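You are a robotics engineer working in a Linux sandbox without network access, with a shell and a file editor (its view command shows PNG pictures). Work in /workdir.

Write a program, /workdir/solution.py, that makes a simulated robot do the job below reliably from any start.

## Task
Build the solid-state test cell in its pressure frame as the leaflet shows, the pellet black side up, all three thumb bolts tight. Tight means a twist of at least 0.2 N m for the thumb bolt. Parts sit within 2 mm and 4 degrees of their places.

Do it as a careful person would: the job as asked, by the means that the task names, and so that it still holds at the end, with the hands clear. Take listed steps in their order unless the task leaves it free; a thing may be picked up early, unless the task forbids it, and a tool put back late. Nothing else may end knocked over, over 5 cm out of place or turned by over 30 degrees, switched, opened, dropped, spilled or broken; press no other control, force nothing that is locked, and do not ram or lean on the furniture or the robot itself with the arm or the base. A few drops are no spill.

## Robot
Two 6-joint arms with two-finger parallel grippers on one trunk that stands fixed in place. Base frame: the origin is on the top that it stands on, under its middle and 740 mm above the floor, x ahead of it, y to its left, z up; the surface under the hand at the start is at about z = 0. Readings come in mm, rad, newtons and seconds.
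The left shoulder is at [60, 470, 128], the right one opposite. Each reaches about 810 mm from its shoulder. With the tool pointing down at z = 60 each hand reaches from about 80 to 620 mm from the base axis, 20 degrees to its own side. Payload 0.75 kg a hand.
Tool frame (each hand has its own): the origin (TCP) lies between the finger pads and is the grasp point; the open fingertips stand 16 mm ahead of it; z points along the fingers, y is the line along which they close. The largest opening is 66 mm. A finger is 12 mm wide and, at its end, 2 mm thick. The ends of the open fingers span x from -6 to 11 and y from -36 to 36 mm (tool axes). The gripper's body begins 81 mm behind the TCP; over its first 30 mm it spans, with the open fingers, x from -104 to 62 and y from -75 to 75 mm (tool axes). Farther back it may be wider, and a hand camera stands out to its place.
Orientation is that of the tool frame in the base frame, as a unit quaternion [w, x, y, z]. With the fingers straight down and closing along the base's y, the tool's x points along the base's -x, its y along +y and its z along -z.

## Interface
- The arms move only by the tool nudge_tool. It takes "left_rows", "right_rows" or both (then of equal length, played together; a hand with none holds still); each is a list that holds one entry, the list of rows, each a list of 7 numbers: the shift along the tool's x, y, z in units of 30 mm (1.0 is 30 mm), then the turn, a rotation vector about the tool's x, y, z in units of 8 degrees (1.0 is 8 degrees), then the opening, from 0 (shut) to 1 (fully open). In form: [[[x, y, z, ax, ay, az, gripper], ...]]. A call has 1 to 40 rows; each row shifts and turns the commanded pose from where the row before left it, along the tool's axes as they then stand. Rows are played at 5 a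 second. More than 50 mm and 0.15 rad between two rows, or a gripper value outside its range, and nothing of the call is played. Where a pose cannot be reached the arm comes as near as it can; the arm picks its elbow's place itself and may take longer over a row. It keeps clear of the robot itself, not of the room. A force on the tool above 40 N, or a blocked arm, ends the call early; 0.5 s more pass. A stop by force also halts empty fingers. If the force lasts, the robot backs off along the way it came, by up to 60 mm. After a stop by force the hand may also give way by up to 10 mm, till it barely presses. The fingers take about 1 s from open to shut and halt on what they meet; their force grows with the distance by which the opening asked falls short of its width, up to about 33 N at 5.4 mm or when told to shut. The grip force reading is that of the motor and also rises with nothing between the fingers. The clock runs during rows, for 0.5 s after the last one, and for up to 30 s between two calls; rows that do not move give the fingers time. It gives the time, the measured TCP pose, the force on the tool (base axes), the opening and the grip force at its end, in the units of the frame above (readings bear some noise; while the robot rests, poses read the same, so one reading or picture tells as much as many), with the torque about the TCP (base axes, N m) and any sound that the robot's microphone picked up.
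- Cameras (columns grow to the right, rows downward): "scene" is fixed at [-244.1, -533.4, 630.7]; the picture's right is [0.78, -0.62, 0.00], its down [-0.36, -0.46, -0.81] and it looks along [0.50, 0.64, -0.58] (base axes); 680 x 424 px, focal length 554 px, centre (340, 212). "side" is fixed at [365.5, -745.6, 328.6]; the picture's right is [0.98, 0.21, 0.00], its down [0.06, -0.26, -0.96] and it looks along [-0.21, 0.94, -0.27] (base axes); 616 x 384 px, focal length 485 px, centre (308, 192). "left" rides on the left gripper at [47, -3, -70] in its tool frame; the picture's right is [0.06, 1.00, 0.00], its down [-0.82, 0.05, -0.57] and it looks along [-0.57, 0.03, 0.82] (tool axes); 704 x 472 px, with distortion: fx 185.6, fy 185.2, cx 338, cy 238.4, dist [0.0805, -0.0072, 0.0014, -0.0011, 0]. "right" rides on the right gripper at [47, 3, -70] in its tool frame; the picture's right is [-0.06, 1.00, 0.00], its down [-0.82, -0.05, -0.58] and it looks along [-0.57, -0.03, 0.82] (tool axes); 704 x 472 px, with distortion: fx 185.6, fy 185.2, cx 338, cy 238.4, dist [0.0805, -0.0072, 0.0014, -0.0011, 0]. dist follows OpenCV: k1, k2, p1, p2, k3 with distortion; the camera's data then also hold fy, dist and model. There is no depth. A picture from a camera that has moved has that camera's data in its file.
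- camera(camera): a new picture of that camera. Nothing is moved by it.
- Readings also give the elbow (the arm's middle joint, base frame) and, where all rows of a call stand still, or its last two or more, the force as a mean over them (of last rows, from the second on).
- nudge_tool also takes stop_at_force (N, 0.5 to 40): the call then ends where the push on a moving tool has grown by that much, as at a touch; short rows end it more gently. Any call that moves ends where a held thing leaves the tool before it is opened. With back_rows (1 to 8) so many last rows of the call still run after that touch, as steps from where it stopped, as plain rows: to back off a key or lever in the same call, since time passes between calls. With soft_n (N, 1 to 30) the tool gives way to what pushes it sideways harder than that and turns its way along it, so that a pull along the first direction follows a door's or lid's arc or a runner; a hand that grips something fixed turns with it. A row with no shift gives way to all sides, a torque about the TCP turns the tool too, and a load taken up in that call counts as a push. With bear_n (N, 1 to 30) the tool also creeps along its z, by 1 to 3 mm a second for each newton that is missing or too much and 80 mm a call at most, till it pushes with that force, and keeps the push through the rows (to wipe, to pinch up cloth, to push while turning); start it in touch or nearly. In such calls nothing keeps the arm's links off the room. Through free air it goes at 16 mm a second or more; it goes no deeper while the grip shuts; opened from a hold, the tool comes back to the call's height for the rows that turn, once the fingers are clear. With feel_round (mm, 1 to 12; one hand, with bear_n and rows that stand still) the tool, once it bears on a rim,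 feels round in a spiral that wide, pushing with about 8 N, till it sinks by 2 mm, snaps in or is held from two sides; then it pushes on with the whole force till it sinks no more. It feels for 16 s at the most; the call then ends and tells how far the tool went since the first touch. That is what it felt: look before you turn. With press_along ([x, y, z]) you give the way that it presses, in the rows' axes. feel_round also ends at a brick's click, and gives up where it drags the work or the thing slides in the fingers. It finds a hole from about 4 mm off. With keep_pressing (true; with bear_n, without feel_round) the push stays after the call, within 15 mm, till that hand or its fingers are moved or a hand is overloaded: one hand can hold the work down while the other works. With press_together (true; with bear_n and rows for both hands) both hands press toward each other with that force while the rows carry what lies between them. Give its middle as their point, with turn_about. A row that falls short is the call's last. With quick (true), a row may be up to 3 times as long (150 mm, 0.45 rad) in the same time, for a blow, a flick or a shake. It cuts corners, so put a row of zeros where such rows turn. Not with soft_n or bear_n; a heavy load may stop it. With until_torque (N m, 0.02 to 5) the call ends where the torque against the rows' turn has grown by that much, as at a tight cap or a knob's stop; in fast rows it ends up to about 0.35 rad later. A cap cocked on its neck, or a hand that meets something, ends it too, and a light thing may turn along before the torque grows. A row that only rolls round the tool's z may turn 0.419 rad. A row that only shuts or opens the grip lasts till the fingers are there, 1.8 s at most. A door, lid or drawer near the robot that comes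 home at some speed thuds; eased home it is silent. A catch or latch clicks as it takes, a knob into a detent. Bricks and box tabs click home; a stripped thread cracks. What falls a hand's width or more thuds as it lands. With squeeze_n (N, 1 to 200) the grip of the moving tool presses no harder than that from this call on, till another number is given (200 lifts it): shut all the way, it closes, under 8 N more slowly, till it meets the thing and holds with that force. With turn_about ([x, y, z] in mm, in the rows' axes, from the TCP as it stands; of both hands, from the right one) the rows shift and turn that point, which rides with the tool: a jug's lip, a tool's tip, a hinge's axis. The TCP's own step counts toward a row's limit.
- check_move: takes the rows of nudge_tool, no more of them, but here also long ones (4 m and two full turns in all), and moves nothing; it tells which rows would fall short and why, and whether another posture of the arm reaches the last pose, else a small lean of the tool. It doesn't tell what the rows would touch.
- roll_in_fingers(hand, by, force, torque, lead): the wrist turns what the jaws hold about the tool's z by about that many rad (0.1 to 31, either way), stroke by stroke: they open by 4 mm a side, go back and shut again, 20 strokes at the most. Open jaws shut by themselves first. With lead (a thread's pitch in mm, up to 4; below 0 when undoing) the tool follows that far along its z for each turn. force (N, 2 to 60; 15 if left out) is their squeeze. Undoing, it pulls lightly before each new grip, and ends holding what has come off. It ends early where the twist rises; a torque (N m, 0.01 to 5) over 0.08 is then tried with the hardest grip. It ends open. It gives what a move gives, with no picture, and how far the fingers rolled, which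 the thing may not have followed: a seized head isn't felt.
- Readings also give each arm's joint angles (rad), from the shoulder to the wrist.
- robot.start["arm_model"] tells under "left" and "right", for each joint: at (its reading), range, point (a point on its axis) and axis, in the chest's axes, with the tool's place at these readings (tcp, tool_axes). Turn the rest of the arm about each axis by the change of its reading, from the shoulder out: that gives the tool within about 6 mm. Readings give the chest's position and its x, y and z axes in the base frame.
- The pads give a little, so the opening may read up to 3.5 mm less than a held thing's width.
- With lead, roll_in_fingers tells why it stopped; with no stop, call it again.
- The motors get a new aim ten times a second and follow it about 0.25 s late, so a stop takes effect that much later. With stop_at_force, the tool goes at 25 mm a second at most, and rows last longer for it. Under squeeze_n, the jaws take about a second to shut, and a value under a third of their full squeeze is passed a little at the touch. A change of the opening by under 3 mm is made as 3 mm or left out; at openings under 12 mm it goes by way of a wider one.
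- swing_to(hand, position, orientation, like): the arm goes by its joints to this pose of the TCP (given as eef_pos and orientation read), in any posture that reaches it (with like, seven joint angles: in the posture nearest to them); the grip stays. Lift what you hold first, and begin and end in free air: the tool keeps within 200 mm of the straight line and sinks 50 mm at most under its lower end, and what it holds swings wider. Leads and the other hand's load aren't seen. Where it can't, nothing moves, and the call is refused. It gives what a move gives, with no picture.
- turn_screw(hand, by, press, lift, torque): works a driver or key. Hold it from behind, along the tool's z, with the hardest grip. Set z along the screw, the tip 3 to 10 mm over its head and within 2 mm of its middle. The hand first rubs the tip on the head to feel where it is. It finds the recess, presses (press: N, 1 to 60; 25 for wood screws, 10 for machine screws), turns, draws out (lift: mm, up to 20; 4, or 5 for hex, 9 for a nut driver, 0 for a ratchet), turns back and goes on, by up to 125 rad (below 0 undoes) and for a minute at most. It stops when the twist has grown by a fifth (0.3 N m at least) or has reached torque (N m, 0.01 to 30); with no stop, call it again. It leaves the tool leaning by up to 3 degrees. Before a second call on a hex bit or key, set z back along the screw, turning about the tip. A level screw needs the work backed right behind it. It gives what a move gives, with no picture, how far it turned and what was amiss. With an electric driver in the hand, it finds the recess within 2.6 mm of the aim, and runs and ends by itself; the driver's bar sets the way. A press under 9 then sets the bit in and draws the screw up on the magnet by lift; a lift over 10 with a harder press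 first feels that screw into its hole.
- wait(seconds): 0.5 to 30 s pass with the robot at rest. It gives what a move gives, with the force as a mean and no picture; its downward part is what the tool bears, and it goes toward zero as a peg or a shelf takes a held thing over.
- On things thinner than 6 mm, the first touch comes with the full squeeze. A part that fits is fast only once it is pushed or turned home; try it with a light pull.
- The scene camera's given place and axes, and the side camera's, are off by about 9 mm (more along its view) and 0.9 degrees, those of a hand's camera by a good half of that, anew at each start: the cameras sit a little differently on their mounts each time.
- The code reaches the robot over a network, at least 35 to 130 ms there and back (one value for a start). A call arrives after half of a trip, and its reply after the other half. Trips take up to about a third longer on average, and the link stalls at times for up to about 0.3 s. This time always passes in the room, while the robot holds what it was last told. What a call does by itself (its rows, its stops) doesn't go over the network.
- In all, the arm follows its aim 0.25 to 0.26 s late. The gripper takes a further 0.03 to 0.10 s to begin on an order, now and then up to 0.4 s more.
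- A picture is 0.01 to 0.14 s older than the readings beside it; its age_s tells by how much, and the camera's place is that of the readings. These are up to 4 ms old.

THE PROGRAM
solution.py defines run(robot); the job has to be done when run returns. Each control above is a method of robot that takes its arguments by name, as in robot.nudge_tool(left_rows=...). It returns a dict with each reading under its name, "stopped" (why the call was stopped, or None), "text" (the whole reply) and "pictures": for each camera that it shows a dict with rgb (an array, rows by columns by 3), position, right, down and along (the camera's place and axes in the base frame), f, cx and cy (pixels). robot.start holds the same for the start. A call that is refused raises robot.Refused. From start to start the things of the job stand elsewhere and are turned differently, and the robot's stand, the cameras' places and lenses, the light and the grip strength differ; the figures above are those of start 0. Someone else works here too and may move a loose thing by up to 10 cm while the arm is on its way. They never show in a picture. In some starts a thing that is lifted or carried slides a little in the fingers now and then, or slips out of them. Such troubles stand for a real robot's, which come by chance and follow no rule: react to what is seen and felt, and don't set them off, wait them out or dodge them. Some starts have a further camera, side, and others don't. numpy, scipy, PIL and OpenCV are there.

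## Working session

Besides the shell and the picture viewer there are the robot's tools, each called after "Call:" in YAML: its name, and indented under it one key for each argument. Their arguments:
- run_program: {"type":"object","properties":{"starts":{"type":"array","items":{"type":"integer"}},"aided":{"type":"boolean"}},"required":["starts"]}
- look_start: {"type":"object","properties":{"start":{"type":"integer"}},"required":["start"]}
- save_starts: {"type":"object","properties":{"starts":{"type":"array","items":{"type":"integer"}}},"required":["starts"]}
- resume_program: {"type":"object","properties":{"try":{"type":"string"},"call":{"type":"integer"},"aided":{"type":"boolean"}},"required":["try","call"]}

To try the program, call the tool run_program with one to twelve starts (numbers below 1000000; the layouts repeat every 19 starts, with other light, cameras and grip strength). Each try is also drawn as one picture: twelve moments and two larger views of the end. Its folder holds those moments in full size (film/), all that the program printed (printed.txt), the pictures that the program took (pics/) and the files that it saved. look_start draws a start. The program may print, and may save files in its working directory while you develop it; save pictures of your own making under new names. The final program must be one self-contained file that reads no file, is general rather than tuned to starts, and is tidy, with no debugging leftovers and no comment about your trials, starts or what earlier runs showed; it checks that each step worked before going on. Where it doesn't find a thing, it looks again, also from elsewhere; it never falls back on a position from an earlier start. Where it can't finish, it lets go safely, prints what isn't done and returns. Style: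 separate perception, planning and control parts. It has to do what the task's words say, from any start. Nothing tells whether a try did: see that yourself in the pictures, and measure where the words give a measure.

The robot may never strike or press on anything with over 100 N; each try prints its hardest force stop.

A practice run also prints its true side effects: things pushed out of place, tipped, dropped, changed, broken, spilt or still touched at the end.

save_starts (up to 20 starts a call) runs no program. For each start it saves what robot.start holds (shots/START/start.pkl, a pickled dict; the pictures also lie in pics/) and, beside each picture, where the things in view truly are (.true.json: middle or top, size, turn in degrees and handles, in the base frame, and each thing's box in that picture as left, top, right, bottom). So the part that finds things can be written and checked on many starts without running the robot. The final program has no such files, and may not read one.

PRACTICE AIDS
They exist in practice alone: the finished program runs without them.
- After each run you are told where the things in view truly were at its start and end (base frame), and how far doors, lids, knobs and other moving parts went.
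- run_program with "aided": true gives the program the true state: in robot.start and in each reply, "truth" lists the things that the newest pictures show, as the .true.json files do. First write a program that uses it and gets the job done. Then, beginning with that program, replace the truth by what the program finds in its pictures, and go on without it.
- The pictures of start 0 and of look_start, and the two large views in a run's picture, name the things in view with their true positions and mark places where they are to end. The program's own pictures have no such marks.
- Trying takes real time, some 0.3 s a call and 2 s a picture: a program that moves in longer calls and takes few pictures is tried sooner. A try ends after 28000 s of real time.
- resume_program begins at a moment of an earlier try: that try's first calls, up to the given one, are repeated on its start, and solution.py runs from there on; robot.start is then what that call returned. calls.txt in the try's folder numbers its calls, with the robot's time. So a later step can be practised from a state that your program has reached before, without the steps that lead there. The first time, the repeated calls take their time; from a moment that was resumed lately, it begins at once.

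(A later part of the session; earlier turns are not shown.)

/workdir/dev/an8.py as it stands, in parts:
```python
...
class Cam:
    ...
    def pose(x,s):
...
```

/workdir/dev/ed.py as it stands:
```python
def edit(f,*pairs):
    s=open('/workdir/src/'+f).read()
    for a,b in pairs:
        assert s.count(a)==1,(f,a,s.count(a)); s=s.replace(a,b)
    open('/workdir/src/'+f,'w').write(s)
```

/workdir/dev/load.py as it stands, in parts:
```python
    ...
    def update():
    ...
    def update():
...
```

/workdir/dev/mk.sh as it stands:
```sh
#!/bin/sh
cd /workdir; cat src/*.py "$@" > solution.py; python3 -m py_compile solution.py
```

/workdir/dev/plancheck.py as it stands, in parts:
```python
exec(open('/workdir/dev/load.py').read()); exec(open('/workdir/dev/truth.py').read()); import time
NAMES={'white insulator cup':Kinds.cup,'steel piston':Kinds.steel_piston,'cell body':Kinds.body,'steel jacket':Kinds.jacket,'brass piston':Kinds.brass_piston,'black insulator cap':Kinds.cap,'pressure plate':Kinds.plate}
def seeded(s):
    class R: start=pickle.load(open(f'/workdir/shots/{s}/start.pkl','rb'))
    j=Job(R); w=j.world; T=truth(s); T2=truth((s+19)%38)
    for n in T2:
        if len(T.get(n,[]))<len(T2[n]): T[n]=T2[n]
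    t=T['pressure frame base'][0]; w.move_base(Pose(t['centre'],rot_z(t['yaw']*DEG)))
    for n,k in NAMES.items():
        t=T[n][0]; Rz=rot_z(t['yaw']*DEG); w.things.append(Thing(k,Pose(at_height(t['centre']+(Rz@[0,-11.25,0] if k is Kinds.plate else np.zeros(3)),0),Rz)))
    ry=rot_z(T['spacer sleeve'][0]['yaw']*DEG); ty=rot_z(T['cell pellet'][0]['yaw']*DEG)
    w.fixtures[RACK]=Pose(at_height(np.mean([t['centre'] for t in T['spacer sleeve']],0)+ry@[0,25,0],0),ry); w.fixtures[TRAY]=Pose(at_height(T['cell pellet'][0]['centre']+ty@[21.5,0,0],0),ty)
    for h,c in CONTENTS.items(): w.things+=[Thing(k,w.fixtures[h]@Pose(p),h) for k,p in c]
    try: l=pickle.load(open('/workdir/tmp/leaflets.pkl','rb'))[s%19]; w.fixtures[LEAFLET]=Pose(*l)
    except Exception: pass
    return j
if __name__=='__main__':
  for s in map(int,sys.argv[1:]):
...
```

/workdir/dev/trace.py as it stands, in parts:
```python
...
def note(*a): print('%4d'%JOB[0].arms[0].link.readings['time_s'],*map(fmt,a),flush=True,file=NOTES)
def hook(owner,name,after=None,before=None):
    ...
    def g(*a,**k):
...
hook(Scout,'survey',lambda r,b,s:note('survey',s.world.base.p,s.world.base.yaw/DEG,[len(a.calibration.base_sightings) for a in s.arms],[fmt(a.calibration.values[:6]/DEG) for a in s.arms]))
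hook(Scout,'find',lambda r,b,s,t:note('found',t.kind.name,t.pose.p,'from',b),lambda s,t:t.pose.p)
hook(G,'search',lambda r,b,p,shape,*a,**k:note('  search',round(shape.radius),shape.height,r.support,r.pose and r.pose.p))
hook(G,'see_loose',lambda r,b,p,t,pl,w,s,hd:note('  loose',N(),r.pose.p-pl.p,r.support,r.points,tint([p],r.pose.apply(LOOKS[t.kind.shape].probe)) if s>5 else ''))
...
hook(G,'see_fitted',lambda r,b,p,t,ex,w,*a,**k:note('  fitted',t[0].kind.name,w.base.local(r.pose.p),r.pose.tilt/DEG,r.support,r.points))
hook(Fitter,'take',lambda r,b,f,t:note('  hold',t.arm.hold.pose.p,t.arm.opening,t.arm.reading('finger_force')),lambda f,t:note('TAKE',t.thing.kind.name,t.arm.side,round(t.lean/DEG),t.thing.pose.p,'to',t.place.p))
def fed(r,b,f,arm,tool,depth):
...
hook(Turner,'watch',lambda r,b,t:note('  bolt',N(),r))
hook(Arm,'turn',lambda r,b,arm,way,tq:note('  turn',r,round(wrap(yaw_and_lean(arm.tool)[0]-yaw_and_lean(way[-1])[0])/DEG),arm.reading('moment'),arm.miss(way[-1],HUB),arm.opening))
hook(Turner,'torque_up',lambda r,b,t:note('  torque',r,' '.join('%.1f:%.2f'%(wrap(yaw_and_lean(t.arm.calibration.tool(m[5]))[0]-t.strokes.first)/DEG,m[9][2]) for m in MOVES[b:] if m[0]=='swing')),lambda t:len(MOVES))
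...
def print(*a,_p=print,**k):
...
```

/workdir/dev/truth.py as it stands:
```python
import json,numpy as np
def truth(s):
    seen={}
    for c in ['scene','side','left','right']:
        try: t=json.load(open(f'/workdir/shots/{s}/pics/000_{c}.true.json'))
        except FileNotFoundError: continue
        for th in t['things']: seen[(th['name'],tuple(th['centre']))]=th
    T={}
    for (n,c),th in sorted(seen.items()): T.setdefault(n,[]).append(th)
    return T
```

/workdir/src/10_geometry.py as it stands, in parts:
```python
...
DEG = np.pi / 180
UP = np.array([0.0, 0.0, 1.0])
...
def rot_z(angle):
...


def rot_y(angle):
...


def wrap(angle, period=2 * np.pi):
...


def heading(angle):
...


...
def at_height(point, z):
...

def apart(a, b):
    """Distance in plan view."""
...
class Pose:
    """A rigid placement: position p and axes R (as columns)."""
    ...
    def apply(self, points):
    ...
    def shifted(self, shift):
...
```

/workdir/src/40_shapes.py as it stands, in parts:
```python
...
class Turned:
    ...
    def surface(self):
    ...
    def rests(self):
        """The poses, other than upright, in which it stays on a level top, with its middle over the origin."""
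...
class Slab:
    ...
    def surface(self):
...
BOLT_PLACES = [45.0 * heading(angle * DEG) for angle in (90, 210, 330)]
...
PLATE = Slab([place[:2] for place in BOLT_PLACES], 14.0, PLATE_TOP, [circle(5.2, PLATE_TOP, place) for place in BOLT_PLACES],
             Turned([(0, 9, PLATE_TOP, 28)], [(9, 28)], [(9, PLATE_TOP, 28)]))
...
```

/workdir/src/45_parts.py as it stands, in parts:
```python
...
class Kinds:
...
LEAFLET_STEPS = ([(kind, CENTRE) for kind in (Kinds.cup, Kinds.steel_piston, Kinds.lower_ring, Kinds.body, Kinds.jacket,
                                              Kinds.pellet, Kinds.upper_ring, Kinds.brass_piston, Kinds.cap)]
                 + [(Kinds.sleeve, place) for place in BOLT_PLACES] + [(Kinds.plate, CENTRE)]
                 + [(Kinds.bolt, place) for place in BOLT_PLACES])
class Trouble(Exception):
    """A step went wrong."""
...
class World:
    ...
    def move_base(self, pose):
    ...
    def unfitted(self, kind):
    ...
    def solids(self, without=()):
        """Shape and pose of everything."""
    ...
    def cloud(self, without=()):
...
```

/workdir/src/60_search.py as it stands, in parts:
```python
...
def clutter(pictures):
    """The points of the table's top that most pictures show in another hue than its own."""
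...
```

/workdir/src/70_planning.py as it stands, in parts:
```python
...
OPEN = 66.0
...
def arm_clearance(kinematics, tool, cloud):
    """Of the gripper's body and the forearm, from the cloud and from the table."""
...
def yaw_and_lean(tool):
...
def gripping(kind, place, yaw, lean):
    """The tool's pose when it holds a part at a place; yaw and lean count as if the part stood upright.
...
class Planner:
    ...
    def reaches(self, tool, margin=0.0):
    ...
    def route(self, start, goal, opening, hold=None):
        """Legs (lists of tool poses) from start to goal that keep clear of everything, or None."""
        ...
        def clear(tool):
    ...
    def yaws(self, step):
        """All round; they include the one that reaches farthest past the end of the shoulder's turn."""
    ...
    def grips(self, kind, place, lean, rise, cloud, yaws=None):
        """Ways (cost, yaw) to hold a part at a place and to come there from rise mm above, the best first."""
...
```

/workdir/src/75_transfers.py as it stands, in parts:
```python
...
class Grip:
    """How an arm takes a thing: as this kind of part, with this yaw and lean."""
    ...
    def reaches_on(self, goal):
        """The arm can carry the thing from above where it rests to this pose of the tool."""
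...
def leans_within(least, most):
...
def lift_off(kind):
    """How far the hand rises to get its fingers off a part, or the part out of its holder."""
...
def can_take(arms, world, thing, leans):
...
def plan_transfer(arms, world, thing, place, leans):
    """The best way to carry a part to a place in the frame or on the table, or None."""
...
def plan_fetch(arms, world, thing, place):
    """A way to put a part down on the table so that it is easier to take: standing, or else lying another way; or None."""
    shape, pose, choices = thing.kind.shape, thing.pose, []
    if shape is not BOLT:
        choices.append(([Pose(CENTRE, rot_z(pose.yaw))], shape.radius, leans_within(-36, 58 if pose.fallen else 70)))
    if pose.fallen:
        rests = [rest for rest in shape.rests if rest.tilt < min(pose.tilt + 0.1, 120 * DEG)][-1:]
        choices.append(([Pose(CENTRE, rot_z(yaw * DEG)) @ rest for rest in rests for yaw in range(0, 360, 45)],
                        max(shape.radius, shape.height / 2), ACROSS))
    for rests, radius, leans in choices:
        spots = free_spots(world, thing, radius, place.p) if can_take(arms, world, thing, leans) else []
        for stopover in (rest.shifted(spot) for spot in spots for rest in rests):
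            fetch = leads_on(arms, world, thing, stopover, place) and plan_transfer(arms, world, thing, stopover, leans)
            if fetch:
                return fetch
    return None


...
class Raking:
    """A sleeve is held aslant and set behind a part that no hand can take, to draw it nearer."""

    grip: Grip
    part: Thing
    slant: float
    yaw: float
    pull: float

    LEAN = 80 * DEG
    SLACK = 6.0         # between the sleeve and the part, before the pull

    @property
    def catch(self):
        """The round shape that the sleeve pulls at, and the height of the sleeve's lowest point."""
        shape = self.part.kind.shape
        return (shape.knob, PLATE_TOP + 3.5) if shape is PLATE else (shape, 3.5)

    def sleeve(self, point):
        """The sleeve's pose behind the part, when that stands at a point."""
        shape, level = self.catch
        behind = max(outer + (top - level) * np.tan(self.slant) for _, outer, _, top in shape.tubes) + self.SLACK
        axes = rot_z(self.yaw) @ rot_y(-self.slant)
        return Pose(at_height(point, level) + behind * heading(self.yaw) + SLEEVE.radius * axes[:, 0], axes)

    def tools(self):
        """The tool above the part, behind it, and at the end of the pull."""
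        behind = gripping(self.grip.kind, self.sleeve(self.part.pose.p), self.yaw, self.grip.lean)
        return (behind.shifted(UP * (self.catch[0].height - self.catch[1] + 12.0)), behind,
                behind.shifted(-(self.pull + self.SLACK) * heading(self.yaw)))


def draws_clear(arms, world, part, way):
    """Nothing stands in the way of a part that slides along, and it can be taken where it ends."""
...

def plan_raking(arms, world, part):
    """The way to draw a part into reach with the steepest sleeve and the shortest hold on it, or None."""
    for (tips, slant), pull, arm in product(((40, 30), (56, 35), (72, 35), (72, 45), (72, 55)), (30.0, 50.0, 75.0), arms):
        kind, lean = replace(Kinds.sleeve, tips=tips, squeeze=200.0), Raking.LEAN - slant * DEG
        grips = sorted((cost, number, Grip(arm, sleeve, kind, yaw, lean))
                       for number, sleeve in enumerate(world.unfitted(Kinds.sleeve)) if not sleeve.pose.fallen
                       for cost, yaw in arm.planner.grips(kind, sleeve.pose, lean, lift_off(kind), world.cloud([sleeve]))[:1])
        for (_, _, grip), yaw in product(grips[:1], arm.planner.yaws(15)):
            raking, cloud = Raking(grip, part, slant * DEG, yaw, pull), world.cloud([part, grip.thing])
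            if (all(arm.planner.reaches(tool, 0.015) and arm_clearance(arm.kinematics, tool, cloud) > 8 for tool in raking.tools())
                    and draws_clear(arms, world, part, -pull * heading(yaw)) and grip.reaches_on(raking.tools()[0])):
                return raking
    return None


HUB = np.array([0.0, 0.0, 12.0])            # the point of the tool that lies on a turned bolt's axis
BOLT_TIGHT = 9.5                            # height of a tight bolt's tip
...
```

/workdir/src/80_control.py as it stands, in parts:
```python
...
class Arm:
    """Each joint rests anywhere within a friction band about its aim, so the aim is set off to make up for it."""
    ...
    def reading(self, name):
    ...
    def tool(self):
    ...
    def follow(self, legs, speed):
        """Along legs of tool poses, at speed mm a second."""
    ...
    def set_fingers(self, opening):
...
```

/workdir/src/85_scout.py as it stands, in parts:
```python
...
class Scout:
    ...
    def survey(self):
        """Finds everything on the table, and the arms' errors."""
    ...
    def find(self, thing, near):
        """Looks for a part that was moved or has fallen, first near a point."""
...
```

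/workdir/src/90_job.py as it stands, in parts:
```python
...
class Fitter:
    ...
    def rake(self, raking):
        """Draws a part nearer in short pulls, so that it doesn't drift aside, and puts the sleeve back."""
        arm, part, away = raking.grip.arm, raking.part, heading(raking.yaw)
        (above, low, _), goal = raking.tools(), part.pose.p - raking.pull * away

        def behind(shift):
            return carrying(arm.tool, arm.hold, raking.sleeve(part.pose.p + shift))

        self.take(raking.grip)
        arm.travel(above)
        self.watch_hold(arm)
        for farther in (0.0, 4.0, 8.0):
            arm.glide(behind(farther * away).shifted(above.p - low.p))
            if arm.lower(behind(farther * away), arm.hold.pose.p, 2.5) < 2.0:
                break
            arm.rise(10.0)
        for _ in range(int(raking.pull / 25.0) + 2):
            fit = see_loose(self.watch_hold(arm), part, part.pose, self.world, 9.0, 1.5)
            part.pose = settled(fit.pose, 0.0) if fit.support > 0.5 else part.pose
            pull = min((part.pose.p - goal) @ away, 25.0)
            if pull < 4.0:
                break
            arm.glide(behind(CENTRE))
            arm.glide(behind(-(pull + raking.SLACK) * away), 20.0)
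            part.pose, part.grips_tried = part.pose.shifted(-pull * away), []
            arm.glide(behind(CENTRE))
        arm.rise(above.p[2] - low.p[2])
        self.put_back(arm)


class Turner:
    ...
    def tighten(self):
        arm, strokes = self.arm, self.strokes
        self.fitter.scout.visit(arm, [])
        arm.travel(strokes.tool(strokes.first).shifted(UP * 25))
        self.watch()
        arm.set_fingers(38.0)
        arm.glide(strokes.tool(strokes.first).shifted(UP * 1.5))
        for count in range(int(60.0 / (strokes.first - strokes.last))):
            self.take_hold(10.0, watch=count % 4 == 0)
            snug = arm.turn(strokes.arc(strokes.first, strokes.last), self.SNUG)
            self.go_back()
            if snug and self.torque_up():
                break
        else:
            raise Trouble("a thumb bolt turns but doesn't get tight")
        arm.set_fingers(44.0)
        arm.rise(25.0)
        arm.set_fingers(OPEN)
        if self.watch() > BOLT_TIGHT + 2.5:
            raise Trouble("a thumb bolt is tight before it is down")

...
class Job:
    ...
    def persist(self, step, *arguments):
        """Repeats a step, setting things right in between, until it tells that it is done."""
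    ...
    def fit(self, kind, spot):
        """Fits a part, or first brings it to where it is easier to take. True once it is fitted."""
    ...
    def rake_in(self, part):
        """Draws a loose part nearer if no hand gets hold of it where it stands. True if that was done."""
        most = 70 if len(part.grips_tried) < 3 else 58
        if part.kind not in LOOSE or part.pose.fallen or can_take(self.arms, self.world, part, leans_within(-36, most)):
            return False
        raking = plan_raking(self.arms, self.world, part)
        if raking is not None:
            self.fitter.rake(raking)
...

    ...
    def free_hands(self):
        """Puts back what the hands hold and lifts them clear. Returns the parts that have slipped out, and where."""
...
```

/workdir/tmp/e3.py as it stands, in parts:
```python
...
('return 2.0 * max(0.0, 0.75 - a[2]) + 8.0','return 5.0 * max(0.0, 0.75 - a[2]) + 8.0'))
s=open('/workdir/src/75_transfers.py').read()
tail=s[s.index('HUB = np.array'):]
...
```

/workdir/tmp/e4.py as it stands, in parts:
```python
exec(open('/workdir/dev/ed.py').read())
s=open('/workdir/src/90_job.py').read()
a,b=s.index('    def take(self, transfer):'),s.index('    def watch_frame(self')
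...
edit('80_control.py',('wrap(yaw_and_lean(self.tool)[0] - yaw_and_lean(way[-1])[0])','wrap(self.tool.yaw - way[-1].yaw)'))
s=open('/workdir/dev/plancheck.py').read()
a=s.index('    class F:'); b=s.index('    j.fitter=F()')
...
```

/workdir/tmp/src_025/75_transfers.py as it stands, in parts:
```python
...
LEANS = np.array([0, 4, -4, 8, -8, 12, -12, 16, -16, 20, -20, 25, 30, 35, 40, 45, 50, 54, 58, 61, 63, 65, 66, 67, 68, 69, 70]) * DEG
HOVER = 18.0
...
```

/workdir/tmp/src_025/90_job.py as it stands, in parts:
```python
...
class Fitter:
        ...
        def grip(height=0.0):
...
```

```bash
cd /workdir; python3 - <<'E'
exec(open('/workdir/dev/ed.py').read())
edit('75_transfers.py',('leans_within(-36, 58 if pose.fallen else 70)','leans_within(-36, 58) if pose.fallen else leans_within(-20, 70)'))
edit('90_job.py',('leans_within(-36, most)','leans_within(-20, most)'))
E
cat > dev/an47.py <<'E'
exec(open('/workdir/dev/plancheck.py').read().split("if __name__")[0])
for s,k in ((4,Kinds.plate),(9,Kinds.cup)):
    j=seeded(s); w=j.world; part=w.unfitted(k)[0]
    if k is Kinds.plate:
        for kk,p in LEAFLET_STEPS[:9]: w.unfitted(kk)[0].fitted=Pose(at_height(p,kk.seat))
        w.move_base(w.base)
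    for arm in j.arms:
      for tips,slant in ((40,30),(56,35),(72,35),(72,45),(72,55)):
        kind,lean=replace(Kinds.sleeve,tips=tips),Raking.LEAN-slant*DEG
        G=[(i,g[0]) for i,sl in enumerate(w.unfitted(Kinds.sleeve)) for g in [arm.planner.grips(kind,sl.pose,lean,lift_off(kind),w.cloud([sl]))] if g]
        o=[]
        for yaw in arm.planner.yaws(15):
            r=Raking(Grip(arm,w.unfitted(Kinds.sleeve)[0],kind,0,lean),part,slant*DEG,yaw,50); cloud=w.cloud([part])
            if all(arm.planner.reaches(t,.015) for t in r.tools()): o.append('%d:%d/%s'%(yaw/DEG,min(arm_clearance(arm.kinematics,t,cloud) for t in r.tools()),''.join(str(int(draws_clear(j.arms,w,part,-p*heading(yaw)))) for p in (30,50,75))))
        print(s,arm.side,tips,slant,[(i,round(c,1),round(y/DEG)) for i,(c,y) in G],*o)
E
python3 dev/an47.py
```

```text
4 left 40 30 [(0, np.float64(3.5), 274)]
4 left 56 35 [(0, np.float64(3.6), 279)]
4 left 72 35 [(0, np.float64(3.5), 279)]
4 left 72 45 []
4 left 72 55 []
4 right 40 30 [(0, np.float64(3.8), 281)]
4 right 56 35 [(0, np.float64(3.5), 296), (2, np.float64(3.4), 61)]
4 right 72 35 [(0, np.float64(3.4), 281), (1, np.float64(3.2), 61), (2, np.float64(3.2), 66)] 166:0/011
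4 right 72 45 [(0, np.float64(2.2), 16), (1, np.float64(2.0), 16), (2, np.float64(2.5), 16)] 151:-1/011 166:-10/011 181:5/011
4 right 72 55 [(0, np.float64(1.4), 16), (1, np.float64(1.3), 46), (2, np.float64(1.4), 46)] 151:-3/011 166:-18/011 181:5/011
9 left 40 30 []
9 left 56 35 []
9 left 72 35 []
9 left 72 45 []
9 left 72 55 []
9 right 40 30 [(0, np.float64(2.8), 326), (2, np.float64(4.2), 91)]
9 right 56 35 [(0, np.float64(2.5), 326)]
9 right 72 35 [(0, np.float64(2.5), 326), (1, np.float64(3.4), 326), (2, np.float64(3.4), 66)]
9 right 72 45 [(0, np.float64(2.0), 316), (1, np.float64(2.3), 286), (2, np.float64(2.8), 61)]
9 right 72 55 [(0, np.float64(1.4), 1), (1, np.float64(1.7), 331), (2, np.float64(1.7), 301)]
```

```bash
cd /workdir; python3 - <<'E'
exec(open('/workdir/dev/ed.py').read())
s=open('/workdir/src/75_transfers.py').read()
a,b=s.index('def plan_raking'),s.index('HUB = np.array')
s=s[:a]+'''def plan_raking(arms, world, part):
    """The way to draw a part into reach with the steepest sleeve and the shortest hold on it, or None."""
    sleeves = [sleeve for sleeve in world.unfitted(Kinds.sleeve) if not sleeve.pose.fallen]
    for (tips, slant), arm, sleeve in product(Raking.HOLDS, arms, sleeves):
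        kind, lean = replace(Kinds.sleeve, tips=tips, squeeze=200.0), Raking.LEAN - slant * DEG
        cloud, takes = world.cloud([part, sleeve]), arm.planner.grips(kind, sleeve.pose, lean, lift_off(kind), world.cloud([sleeve]))
        for (_, take_yaw), pull, yaw in product(takes[:1], (30.0, 45.0, 60.0, 80.0), arm.planner.yaws(7.5)):
            raking = Raking(Grip(arm, sleeve, kind, take_yaw, lean), part, slant * DEG, yaw, pull)
            if (all(arm.planner.reaches(tool, 0.012) and arm_clearance(arm.kinematics, tool, cloud) > 7 for tool in raking.tools())
                    and draws_clear(arms, world, part, -pull * heading(yaw)) and raking.grip.reaches_on(raking.tools()[0])):
                return raking
    return None


'''+s[b:]
open('/workdir/src/75_transfers.py','w').write(s)
edit('75_transfers.py',('''    SLACK = 6.0 ''','''    HOLDS = ((40, 30), (60, 35), (72, 40), (78, 45), (82, 52), (84, 60))       # the fingertips' place on the sleeve; its slant
    SLACK = 5.0 '''),('PLATE_TOP + 3.5) if shape is PLATE else (shape, 3.5)','PLATE_TOP + 5.5) if shape is PLATE else (shape, 5.5)'))
E
cat > dev/an47.py <<'E'
exec(open('/workdir/dev/plancheck.py').read().split("if __name__")[0])
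for s,k in ((4,Kinds.plate),(9,Kinds.cup)):
  for off in (-3,-1.5,0,1.5):
    j=seeded(s); w=j.world; part=w.unfitted(k)[0]; j.arms[1].calibration.values[0]=off*DEG
    if k is Kinds.plate:
        for kk,p in LEAFLET_STEPS[:9]: w.unfitted(kk)[0].fitted=Pose(at_height(p,kk.seat))
        w.move_base(w.base)
    t=time.time(); r=plan_raking(j.arms,w,part)
    print(s,off,can_take(j.arms,w,part,leans_within(-20,70)),r and (r.grip.kind.tips,round(r.slant/DEG),round(r.yaw/DEG),r.pull,r.grip.thing.pose.p),round(time.time()-t))
E
python3 dev/an47.py; python3 - <<'E'
import pickle,glob
for r in sorted(glob.glob('/workdir/runs/025*/log.pkl')):
    L,M=pickle.load(open(r,'rb'))
    print(r[-18:-8],[round(float([m for m in M if m[1]==h][-1][11][0])*57.3,1) for h in('left','right')],end='; ')
E
```

```text
4 -3 False (78, 45, 174, 60.0, array([ 231.8 , -226.31,    8.  ])) 3
4 -1.5 False (72, 40, 174, 60.0, array([ 231.8 , -226.31,    8.  ])) 3
4 0 False (60, 35, 158, 45.0, array([ 231.8 , -226.31,    8.  ])) 2
4 1.5 False (60, 35, 151, 45.0, array([ 231.8 , -226.31,    8.  ])) 2
9 -3 False None 3
9 -1.5 False None 3
9 0 False None 5
9 1.5 False (72, 40, 158, 45.0, array([ 254.48, -355.14,    8.  ])) 2
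25_start57 [0.7, -0.5]; 25_start58 [0.9, -0.1]; 25_start59 [0.7, -0.0]; 25_start60 [0.7, -0.8]; 25_start62 [0.0, 0.6]; 25_start64 [0.0, 0.8]; 25_start68 [-0.7, -0.6]; 25_start69 [0.8, -0.7]; 25_start70 [-0.0, -1.5]; 25_start72 [-0.0, 0.2]; 25_start74 [2.7, 0.4]; 25_start75 [-1.4, -1.2]; 
```

```bash
cd /workdir; cat > dev/an48.py <<'E'
exec(open('/workdir/dev/plancheck.py').read().split("if __name__")[0])
for off in (-1.5,0):
    j=seeded(9); w=j.world; part=w.unfitted(Kinds.cup)[0]; arm=j.arms[1]; arm.calibration.values[0]=off*DEG
    for tips,slant in Raking.HOLDS:
        kind,lean=replace(Kinds.sleeve,tips=tips),Raking.LEAN-slant*DEG; o=[]
        for yaw in np.arange(136,200,7.5)*DEG:
            r=Raking(Grip(arm,w.unfitted(Kinds.sleeve)[0],kind,0,lean),part,slant*DEG,yaw,60); cloud=w.cloud([part])
            if all(arm.planner.reaches(t,.012) for t in r.tools()):
                cl=[(min(arm_clearance(arm.kinematics,t,np.vstack([p.apply(s.surface),[[0,0,900]]])) for t in r.tools()),round(s.radius)) for s,p in w.solids([part])]+[(min(arm_clearance(arm.kinematics,t,np.vstack(w.keep_out)) for t in r.tools()),'K')]
                m=min(cl,key=lambda c:c[0]); o.append('%d:%d(%s)/%s'%(yaw/DEG,m[0],m[1],''.join(str(int(draws_clear(j.arms,w,part,-p*heading(yaw)))) for p in (30,45,60,80))))
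        print(off,tips,slant,*o)
E
python3 dev/an48.py
```

```text
-1.5 40 30
-1.5 60 35
-1.5 72 40
-1.5 78 45
-1.5 82 52 158:0(84)/0001 166:0(84)/0001
-1.5 84 60 151:0(84)/0001 158:-8(84)/0001 166:-8(84)/0001 173:-7(84)/0001
0 40 30
0 60 35
0 72 40
0 78 45 158:4(84)/0011 166:3(84)/0011 173:4(84)/0011
0 82 52 151:3(84)/0011 158:0(84)/0011 166:0(84)/0011 173:0(84)/0011 181:0(84)/0001
0 84 60 151:0(84)/0011 158:-8(84)/0011 166:-8(84)/0011 173:-7(84)/0011 181:-7(84)/0001
```

```bash
cd /workdir; python3 - <<'E'
exec(open('/workdir/dev/ed.py').read())
edit('75_transfers.py',
('''    part: Thing
    slant: float
''','''    part: Thing
    start: np.ndarray
    slant: float
'''),
('''        """The sleeve's pose behind the part, when that stands at a point."""
        shape, level = self.catch
        behind = max(outer + (top - level) * np.tan(self.slant) for _, outer, _, top in shape.tubes) + self.SLACK
        axes = rot_z(self.yaw) @ rot_y(-self.slant)
''','''        """The sleeve's pose behind the part, when that stands at a point. It steepens as it pulls, which lifts the hand."""
        (shape, level), slant = self.catch, self.slant - 0.2 * DEG * max(0.0, (self.start - point) @ heading(self.yaw))
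        behind = max(outer + (top - level) * np.tan(slant) for _, outer, _, top in shape.tubes) + self.SLACK
        axes = rot_z(self.yaw) @ rot_y(-slant)
'''),
('''        """The tool above the part, behind it, and at the end of the pull."""
        behind = gripping(self.grip.kind, self.sleeve(self.part.pose.p), self.yaw, self.grip.lean)
        return (behind.shifted(UP * (self.catch[0].height - self.catch[1] + 12.0)), behind,
                behind.shifted(-(self.pull + self.SLACK) * heading(self.yaw)))
''','''        """The tool above the part, and then along the pull."""
        points = [self.start - pulled * heading(self.yaw) for pulled in np.linspace(0.0, self.pull + self.SLACK, 5)]
        tools = [gripping(self.grip.kind, self.sleeve(point), self.yaw, self.grip.lean) for point in points]
        return [tools[0].shifted(UP * (self.catch[0].height - self.catch[1] + 12.0))] + tools
'''),
('part, slant * DEG, yaw, pull)','part, part.pose.p, slant * DEG, yaw, pull)'),
('(30.0, 45.0, 60.0, 80.0)','(30.0, 45.0, 60.0, 75.0, 90.0)'))
edit('90_job.py',('''        (above, low, _), goal = raking.tools(), part.pose.p - raking.pull * away
''','''        (above, low), goal = raking.tools()[:2], raking.start - raking.pull * away
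'''))
E
python3 dev/an47.py
```

```text
4 -3 False (78, 45, 151, 60.0, array([ 231.8 , -226.31,    8.  ])) 4
4 -1.5 False (72, 40, 151, 60.0, array([ 231.8 , -226.31,    8.  ])) 4
4 0 False (60, 35, 158, 45.0, array([ 231.8 , -226.31,    8.  ])) 2
4 1.5 False (60, 35, 151, 45.0, array([ 231.8 , -226.31,    8.  ])) 3
9 -3 False None 3
9 -1.5 False (82, 52, 158, 75.0, array([ 254.48, -355.14,    8.  ])) 4
9 0 False (78, 45, 158, 60.0, array([ 254.48, -355.14,    8.  ])) 3
9 1.5 False (72, 40, 158, 45.0, array([ 254.48, -355.14,    8.  ])) 3
```

```bash
cd /workdir; python3 - <<'E'
s=open('/workdir/dev/trace.py').read()
s=s.replace("hook(Scout,'find',lambda r,b,s,t:note('found',t.kind.name,t.pose.p,'from',b),lambda s,t:t.pose.p)","hook(Scout,'find',lambda r,b,s,t,near:note('found',t.kind.name,t.pose.p,'tilt',t.pose.tilt/DEG,'yaw',t.pose.yaw/DEG,'middle',t.pose.apply(UP*t.kind.shape.height/2),'near',near))\nhook(G,'search_fallen',lambda r,b,p,shape,*a,**k:r.pose and note('  fallen',a[2],r.support,r.pose.apply(UP*shape.height/2),r.pose.tilt/DEG,r.pose.yaw/DEG))\nhook(Fitter,'rake',lambda r,b,f,k:note('raked',k.part.pose.p),lambda f,k:note('RAKE',k.part.kind.name,k.start,k.grip.kind.tips,k.slant/DEG,k.yaw/DEG,k.pull))\nhook(Fitter,'set_down',None,lambda f,a,pl,*x:note('SET DOWN',pl.p,pl.tilt/DEG))")
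s=s.replace("""hook(Fitter,'take',lambda r,b,f,t:note('  hold',t.arm.hold.pose.p,t.arm.opening,t.arm.reading('finger_force')),lambda f,t:note('TAKE',t.thing.kind.name,t.arm.side,round(t.lean/DEG),t.thing.pose.p,'to',t.place.p))""",
"""hook(Fitter,'take',lambda r,b,f,t:note('  hold',t.arm.hold.pose.p,t.arm.opening,t.arm.reading('finger_force')),lambda f,t:note('TAKE',t.thing.kind.name,t.arm.side,round(t.lean/DEG),t.thing.pose.p,round(t.thing.pose.tilt/DEG)))""")
s=s.replace("hook(G,'search',lambda r,b,p,shape,*a,**k:note(","hook(G,'search',lambda r,b,p,shape,*a,**k:r.pose and note(")
s=s.replace("wrap(yaw_and_lean(arm.tool)[0]-yaw_and_lean(way[-1])[0])","wrap(arm.tool.yaw-way[-1].yaw)")
open('/workdir/dev/trace.py','w').write(s)
E
cat > dev/drop.py <<'E'

DROPS={}; RNG=[]; TRUTH={}
def keep_truth(r,b,link,name,**k):
    if name=='camera' and r.get('truth'):
        for t in r['truth']: TRUTH.setdefault(t['name'],{})[tuple(np.round(t['centre']))]=t
hook(Link,'call',keep_truth)
hook(Scout,'find',lambda r,b,s,t,near:[note('   truth',n,x['centre'],x.get('size'),x.get('yaw')) for n in TRUTH if n.split()[-1]==t.kind.name.split()[-1] for x in TRUTH[n].values() if apart(x['centre'],t.pose.p)<90],lambda *a:TRUTH.clear())
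_travel=Arm.travel
def travel(arm,goal):
    if not RNG: RNG.append(np.random.default_rng(int(abs(JOB[0].arms[0].calibration.values[0])*1e7)))
    if arm.hold and DROPS.get(arm.hold.kind.name,0)>0 and not arm.hold.thing.pose.fallen and arm.hold.kind.squeeze<100:
        DROPS[arm.hold.kind.name]-=1
        way=[t for leg in arm.planner.route(arm.tool,goal,arm.opening,arm.hold) for t in leg]; n=int(len(way)*RNG[0].uniform(0.0,0.6))+1
        arm.follow([way[:n]],120); note('DROP',(arm.tool@arm.hold.pose).p); arm.set_fingers(arm.opening+12); arm.slipped=True; raise Trouble('forced drop')
    _travel(arm,goal)
Arm.travel=travel
E
cat > dev/t1.py <<'E'

def build(j):
    w=j.world; j.scout.survey(); note('clutter',len(w.clutter),w.clutter[w.clutter[:,1]<-330][::12,:2])
    for k in (Kinds.cup,Kinds.plate):
        part=w.unfitted(k)[0]
        if not can_take(j.arms,w,part,leans_within(-20,70)):
            def step():
                if j.rake_in(part): return False
                f=plan_fetch(j.arms,w,part,w.base@Pose(UP*k.seat)); j.fitter.take(f.grip); j.fitter.set_down(f.grip.arm,f.place,f.tool(f.place)); return True
            j.persist(step); return
    DROPS.update({'spacer sleeve':1,'brass piston':1,'thumb bolt':1,'steel piston':1})
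    for k in (Kinds.sleeve,Kinds.brass_piston,Kinds.bolt):
        things=w.unfitted(k); moved=[]
        def step():
            if DROPS[k.name]:
                t=min(filter(None,[plan_transfer(j.arms,w,th,w.base@Pose(at_height(BOLT_PLACES[0],k.seat)),LEANS[:19]) for th in things]),key=lambda t:t.cost)
                j.fitter.take(t.grip); t.grip.arm.travel(t.tool(t.place.shifted(UP*(k.entry-k.seat+HOVER))))
            th=[t for t in things if t.pose.fallen]
            if not th or (k is Kinds.bolt and moved): return True
            f=plan_fetch(j.arms,w,th[0],w.base@Pose(at_height(BOLT_PLACES[0],k.seat)))
            if f is None: note('NO FETCH'); return True
            j.fitter.take(f.grip); j.fitter.set_down(f.grip.arm,f.place,f.tool(f.place)); moved.append(1); j.scout.find(th[0],th[0].pose.apply(UP*k.shape.height/2)); return False
        Job.TRIES=4
        try: j.persist(step)
        except Trouble as e: note('FAILED',e); j.free_hands()
Job.build=build
E
sh dev/mk.sh dev/trace.py dev/drop.py dev/t1.py; cat > dev/an49.py <<'E'
exec(open('/workdir/dev/plancheck.py').read().split("if __name__")[0])
rng=np.random.default_rng(int(sys.argv[1]))
for trial in range(8):
    s=int(rng.integers(19)); j=seeded(s); w=j.world; k=[Kinds.sleeve,Kinds.bolt,Kinds.bolt,Kinds.brass_piston][trial%4]
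    for kk,p in LEAFLET_STEPS:
        if kk is k: break
        w.unfitted(kk)[0].fitted=Pose(at_height(p,kk.seat))
    w.move_base(w.base); th=w.unfitted(k)[0]; rest=k.shape.rests[0 if k is not Kinds.brass_piston else rng.integers(3)]
    while True:
        pose=Pose(at_height(th.pose.p+rng.normal(0,80,3),0),rot_z(rng.uniform(0,6.28)))@rest
        c=w.cloud([th]); 
        if np.linalg.norm(c[:,None,:2]-pose.apply(k.shape.surface[::9])[None,:,:2],axis=2).min()>12: break
    th.pose=pose; th.holder=None; out=[]; t0=time.time()
    class F:
        def take(self,g):
            self.g=g; a=g.arm; t=gripping(g.kind,g.thing.pose,g.yaw,g.lean).shifted(UP*lift_off(g.kind)); out.append('w%d'%(yaw_and_lean(t)[1]/DEG))
            if a.planner.route(a.planner.parking,t,OPEN) is None: out.append('NOWAY')
        def set_down(self,arm,place,*a): self.g.thing.pose=place; out.append('F%s%d>t%d'%(arm.side[0],round(self.g.lean/DEG),place.tilt/DEG))
        def insert(self,t,spot): g=t.grip; out.append('%s:%s%d'%(g.kind.name.split()[-1][:4],g.arm.side[0],round(g.lean/DEG)))
        def rake(self,r): r.part.pose=r.part.pose.shifted(-r.pull*heading(r.yaw))
    j.fitter=F()
    try: any(j.fit(k,p) for _ in range(5))
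    except Trouble as e: out.append('NONE')
    print(s,k.name,pose.p.round(),round(pose.tilt/DEG),round(pose.yaw/DEG),*out,'%.0fs'%(time.time()-t0),flush=True)
E
(timeout 550 python3 dev/an49.py 1 > tmp/p1.txt 2>&1 & timeout 550 python3 dev/an49.py 2 > tmp/p2.txt 2>&1; wait); cat tmp/p1.txt tmp/p2.txt
```

```text
8 spacer sleeve [249.  39.   7.] 90 -14 w0 Fl90>t90 w-40 slee:l50 6s
9 thumb bolt [ 309. -137.    3.] 85 -81 w-34 bolt:r50 1s
6 thumb bolt [ 468. -136.    3.] 85 165 w-5 Fr-90>t84 w-34 bolt:l50 2s
11 brass piston [ 28. 142.  16.] 90 -89 NONE 0s
1 spacer sleeve [  72. -248.    7.] 90 29 w0 Fr90>t90 w-40 slee:r50 4s
4 thumb bolt [ 361. -294.    3.] 85 99 w5 Fr90>t84 w-34 bolt:r50 14s
16 thumb bolt [269. -52.   3.] 85 -38 w-20 Fr-105>t84 w-34 bolt:r50 2s
15 brass piston [216. 372.  16.] 90 -29 w-40 Fl50>t0 w0 pist:l0 2s
15 spacer sleeve [ 212. -151.    7.] 90 156 w15 Fr105>t90 w-40 slee:r50 2s
4 thumb bolt [ 296. -106.    3.] 85 39 w5 Fr90>t84 w-34 bolt:l50 2s
9 thumb bolt [ 334. -307.    3.] 85 -54 w-34 bolt:r50 1s
1 brass piston [218. 137.  16.] 90 -50 w-31 Fl58>t0 w-3 pist:l-4 11s
12 spacer sleeve [262. -82.   7.] 90 -172 w0 Fr90>t90 w-31 Fl58>t0 w16 slee:l16 12s
1 thumb bolt [ 129. -192.    3.] 85 164 w37 Fr122>t84 w-34 bolt:r50 15s
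4 thumb bolt [ 450. -268.    3.] 85 71 w5 Fr90>t84 w-34 bolt:r50 14s
18 brass piston [394. -96.   5.] 52 -60 w15 Fr-36>t0 w0 pist:r0 2s
```

```bash
cd /workdir && ls && ls src dev runs | head -150 && wc -l src/* && cat dev/mk.sh && cat dev/t1.py dev/drop.py
```

```text
__pycache__
dev
notes.txt
pics
runs
shots
solution.py
src
start0
tmp
dev:
an1.py
an10.py
an11.py
an12.py
an13.py
an14.py
an15.py
an16.py
an17.py
an18.py
an19.py
an2.py
an20.py
an21.py
an22.py
an23.py
an24.py
an25.py
an26.py
an27.py
an28.py
an2b.py
an3.py
an30.py
an31.py
an32.py
an33.py
an34.py
an35.py
an36.py
an37.py
an38.py
an39.py
an4.py
an40.py
an41.py
an42.py
an43.py
an44.py
an45.py
an46.py
an47.py
an48.py
an49.py
an5.py
an6.py
an7.py
an8.py
an9.py
base_lib.py
data.py
drop.py
e1.py
e10.py
e11.py
e12.py
e13.py
e2.py
e3.py
e4.py
e5.py
e6.py
e7.py
e8.py
e9.py
ed.py
fit0.py
geo.py
job1.py
job2.py
lay.py
lint.py
load.py
mk.sh
mon.sh
plancheck.py
stats.py
t1.py
trace.py
truth.py
v1.py
v2.py
z.py
zb.py
zh.py
zm.py
zp.py
zt.py

runs:
002_start16
003_start0
004_start0
005_start0
006_start0
006_start6
006_start8
007_start0
007_start6
007_start8
008_start4
010_start4
011_start0
011_start10
011_start14
011_start16
011_start5
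011_start7
012_start0
013_start0
013_start5
013_start7
014_start5
015_start5
016_start5
017_start5
018_start5
019_start3
019_start5
019_start7
020_start2
020_start3
020_start5
020_start7
021_start0
021_start1
021_start12
021_start16
021_start18
021_start8
022_start19
022_start22
023_start38
023_start39
023_start40
023_start41
023_start46
023_start49
023_start50
023_start53
023_start54
023_start55
024_start0
025_start57
025_start58
025_start59
025_start60
025_start62
025_start64
   114 src/10_geometry.py
    78 src/20_kinematics.py
   166 src/30_picture.py
   225 src/40_shapes.py
   121 src/45_parts.py
    83 src/50_calibration.py
   329 src/60_search.py
   252 src/70_planning.py
   240 src/75_transfers.py
   229 src/80_control.py
   163 src/85_scout.py
   455 src/90_job.py
  2455 total
#!/bin/sh
cd /workdir; cat src/*.py "$@" > solution.py; python3 -m py_compile solution.py

def build(j):
    w=j.world; j.scout.survey(); note('clutter',len(w.clutter),w.clutter[w.clutter[:,1]<-330][::12,:2])
    for k in (Kinds.cup,Kinds.plate):
        part=w.unfitted(k)[0]
        if not can_take(j.arms,w,part,leans_within(-20,70)):
            def step():
                if j.rake_in(part): return False
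                f=plan_fetch(j.arms,w,part,w.base@Pose(UP*k.seat)); j.fitter.take(f.grip); j.fitter.set_down(f.grip.arm,f.place,f.tool(f.place)); return True
            j.persist(step); return
    DROPS.update({'spacer sleeve':1,'brass piston':1,'thumb bolt':1,'steel piston':1})
    for k in (Kinds.sleeve,Kinds.brass_piston,Kinds.bolt):
        things=w.unfitted(k); moved=[]
        def step():
            if DROPS[k.name]:
                t=min(filter(None,[plan_transfer(j.arms,w,th,w.base@Pose(at_height(BOLT_PLACES[0],k.seat)),LEANS[:19]) for th in things]),key=lambda t:t.cost)
                j.fitter.take(t.grip); t.grip.arm.travel(t.tool(t.place.shifted(UP*(k.entry-k.seat+HOVER))))
            th=[t for t in things if t.pose.fallen]
            if not th or (k is Kinds.bolt and moved): return True
            f=plan_fetch(j.arms,w,th[0],w.base@Pose(at_height(BOLT_PLACES[0],k.seat)))
            if f is None: note('NO FETCH'); return True
            j.fitter.take(f.grip); j.fitter.set_down(f.grip.arm,f.place,f.tool(f.place)); moved.append(1); j.scout.find(th[0],th[0].pose.apply(UP*k.shape.height/2)); return False
        Job.TRIES=4
        try: j.persist(step)
        except Trouble as e: note('FAILED',e); j.free_hands()
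Job.build=build

DROPS={}; RNG=[]; TRUTH={}
def keep_truth(r,b,link,name,**k):
    if name=='camera' and r.get('truth'):
        for t in r['truth']: TRUTH.setdefault(t['name'],{})[tuple(np.round(t['centre']))]=t
hook(Link,'call',keep_truth)
hook(Scout,'find',lambda r,b,s,t,near:[note('   truth',n,x['centre'],x.get('size'),x.get('yaw')) for n in TRUTH if n.split()[-1]==t.kind.name.split()[-1] for x in TRUTH[n].values() if apart(x['centre'],t.pose.p)<90],lambda *a:TRUTH.clear())
_travel=Arm.travel
def travel(arm,goal):
    if not RNG: RNG.append(np.random.default_rng(int(abs(JOB[0].arms[0].calibration.values[0])*1e7)))
    if arm.hold and DROPS.get(arm.hold.kind.name,0)>0 and not arm.hold.thing.pose.fallen and arm.hold.kind.squeeze<100:
        DROPS[arm.hold.kind.name]-=1
        way=[t for leg in arm.planner.route(arm.tool,goal,arm.opening,arm.hold) for t in leg]; n=int(len(way)*RNG[0].uniform(0.0,0.6))+1
        arm.follow([way[:n]],120); note('DROP',(arm.tool@arm.hold.pose).p); arm.set_fingers(arm.opening+12); arm.slipped=True; raise Trouble('forced drop')
    _travel(arm,goal)
Arm.travel=travel
```

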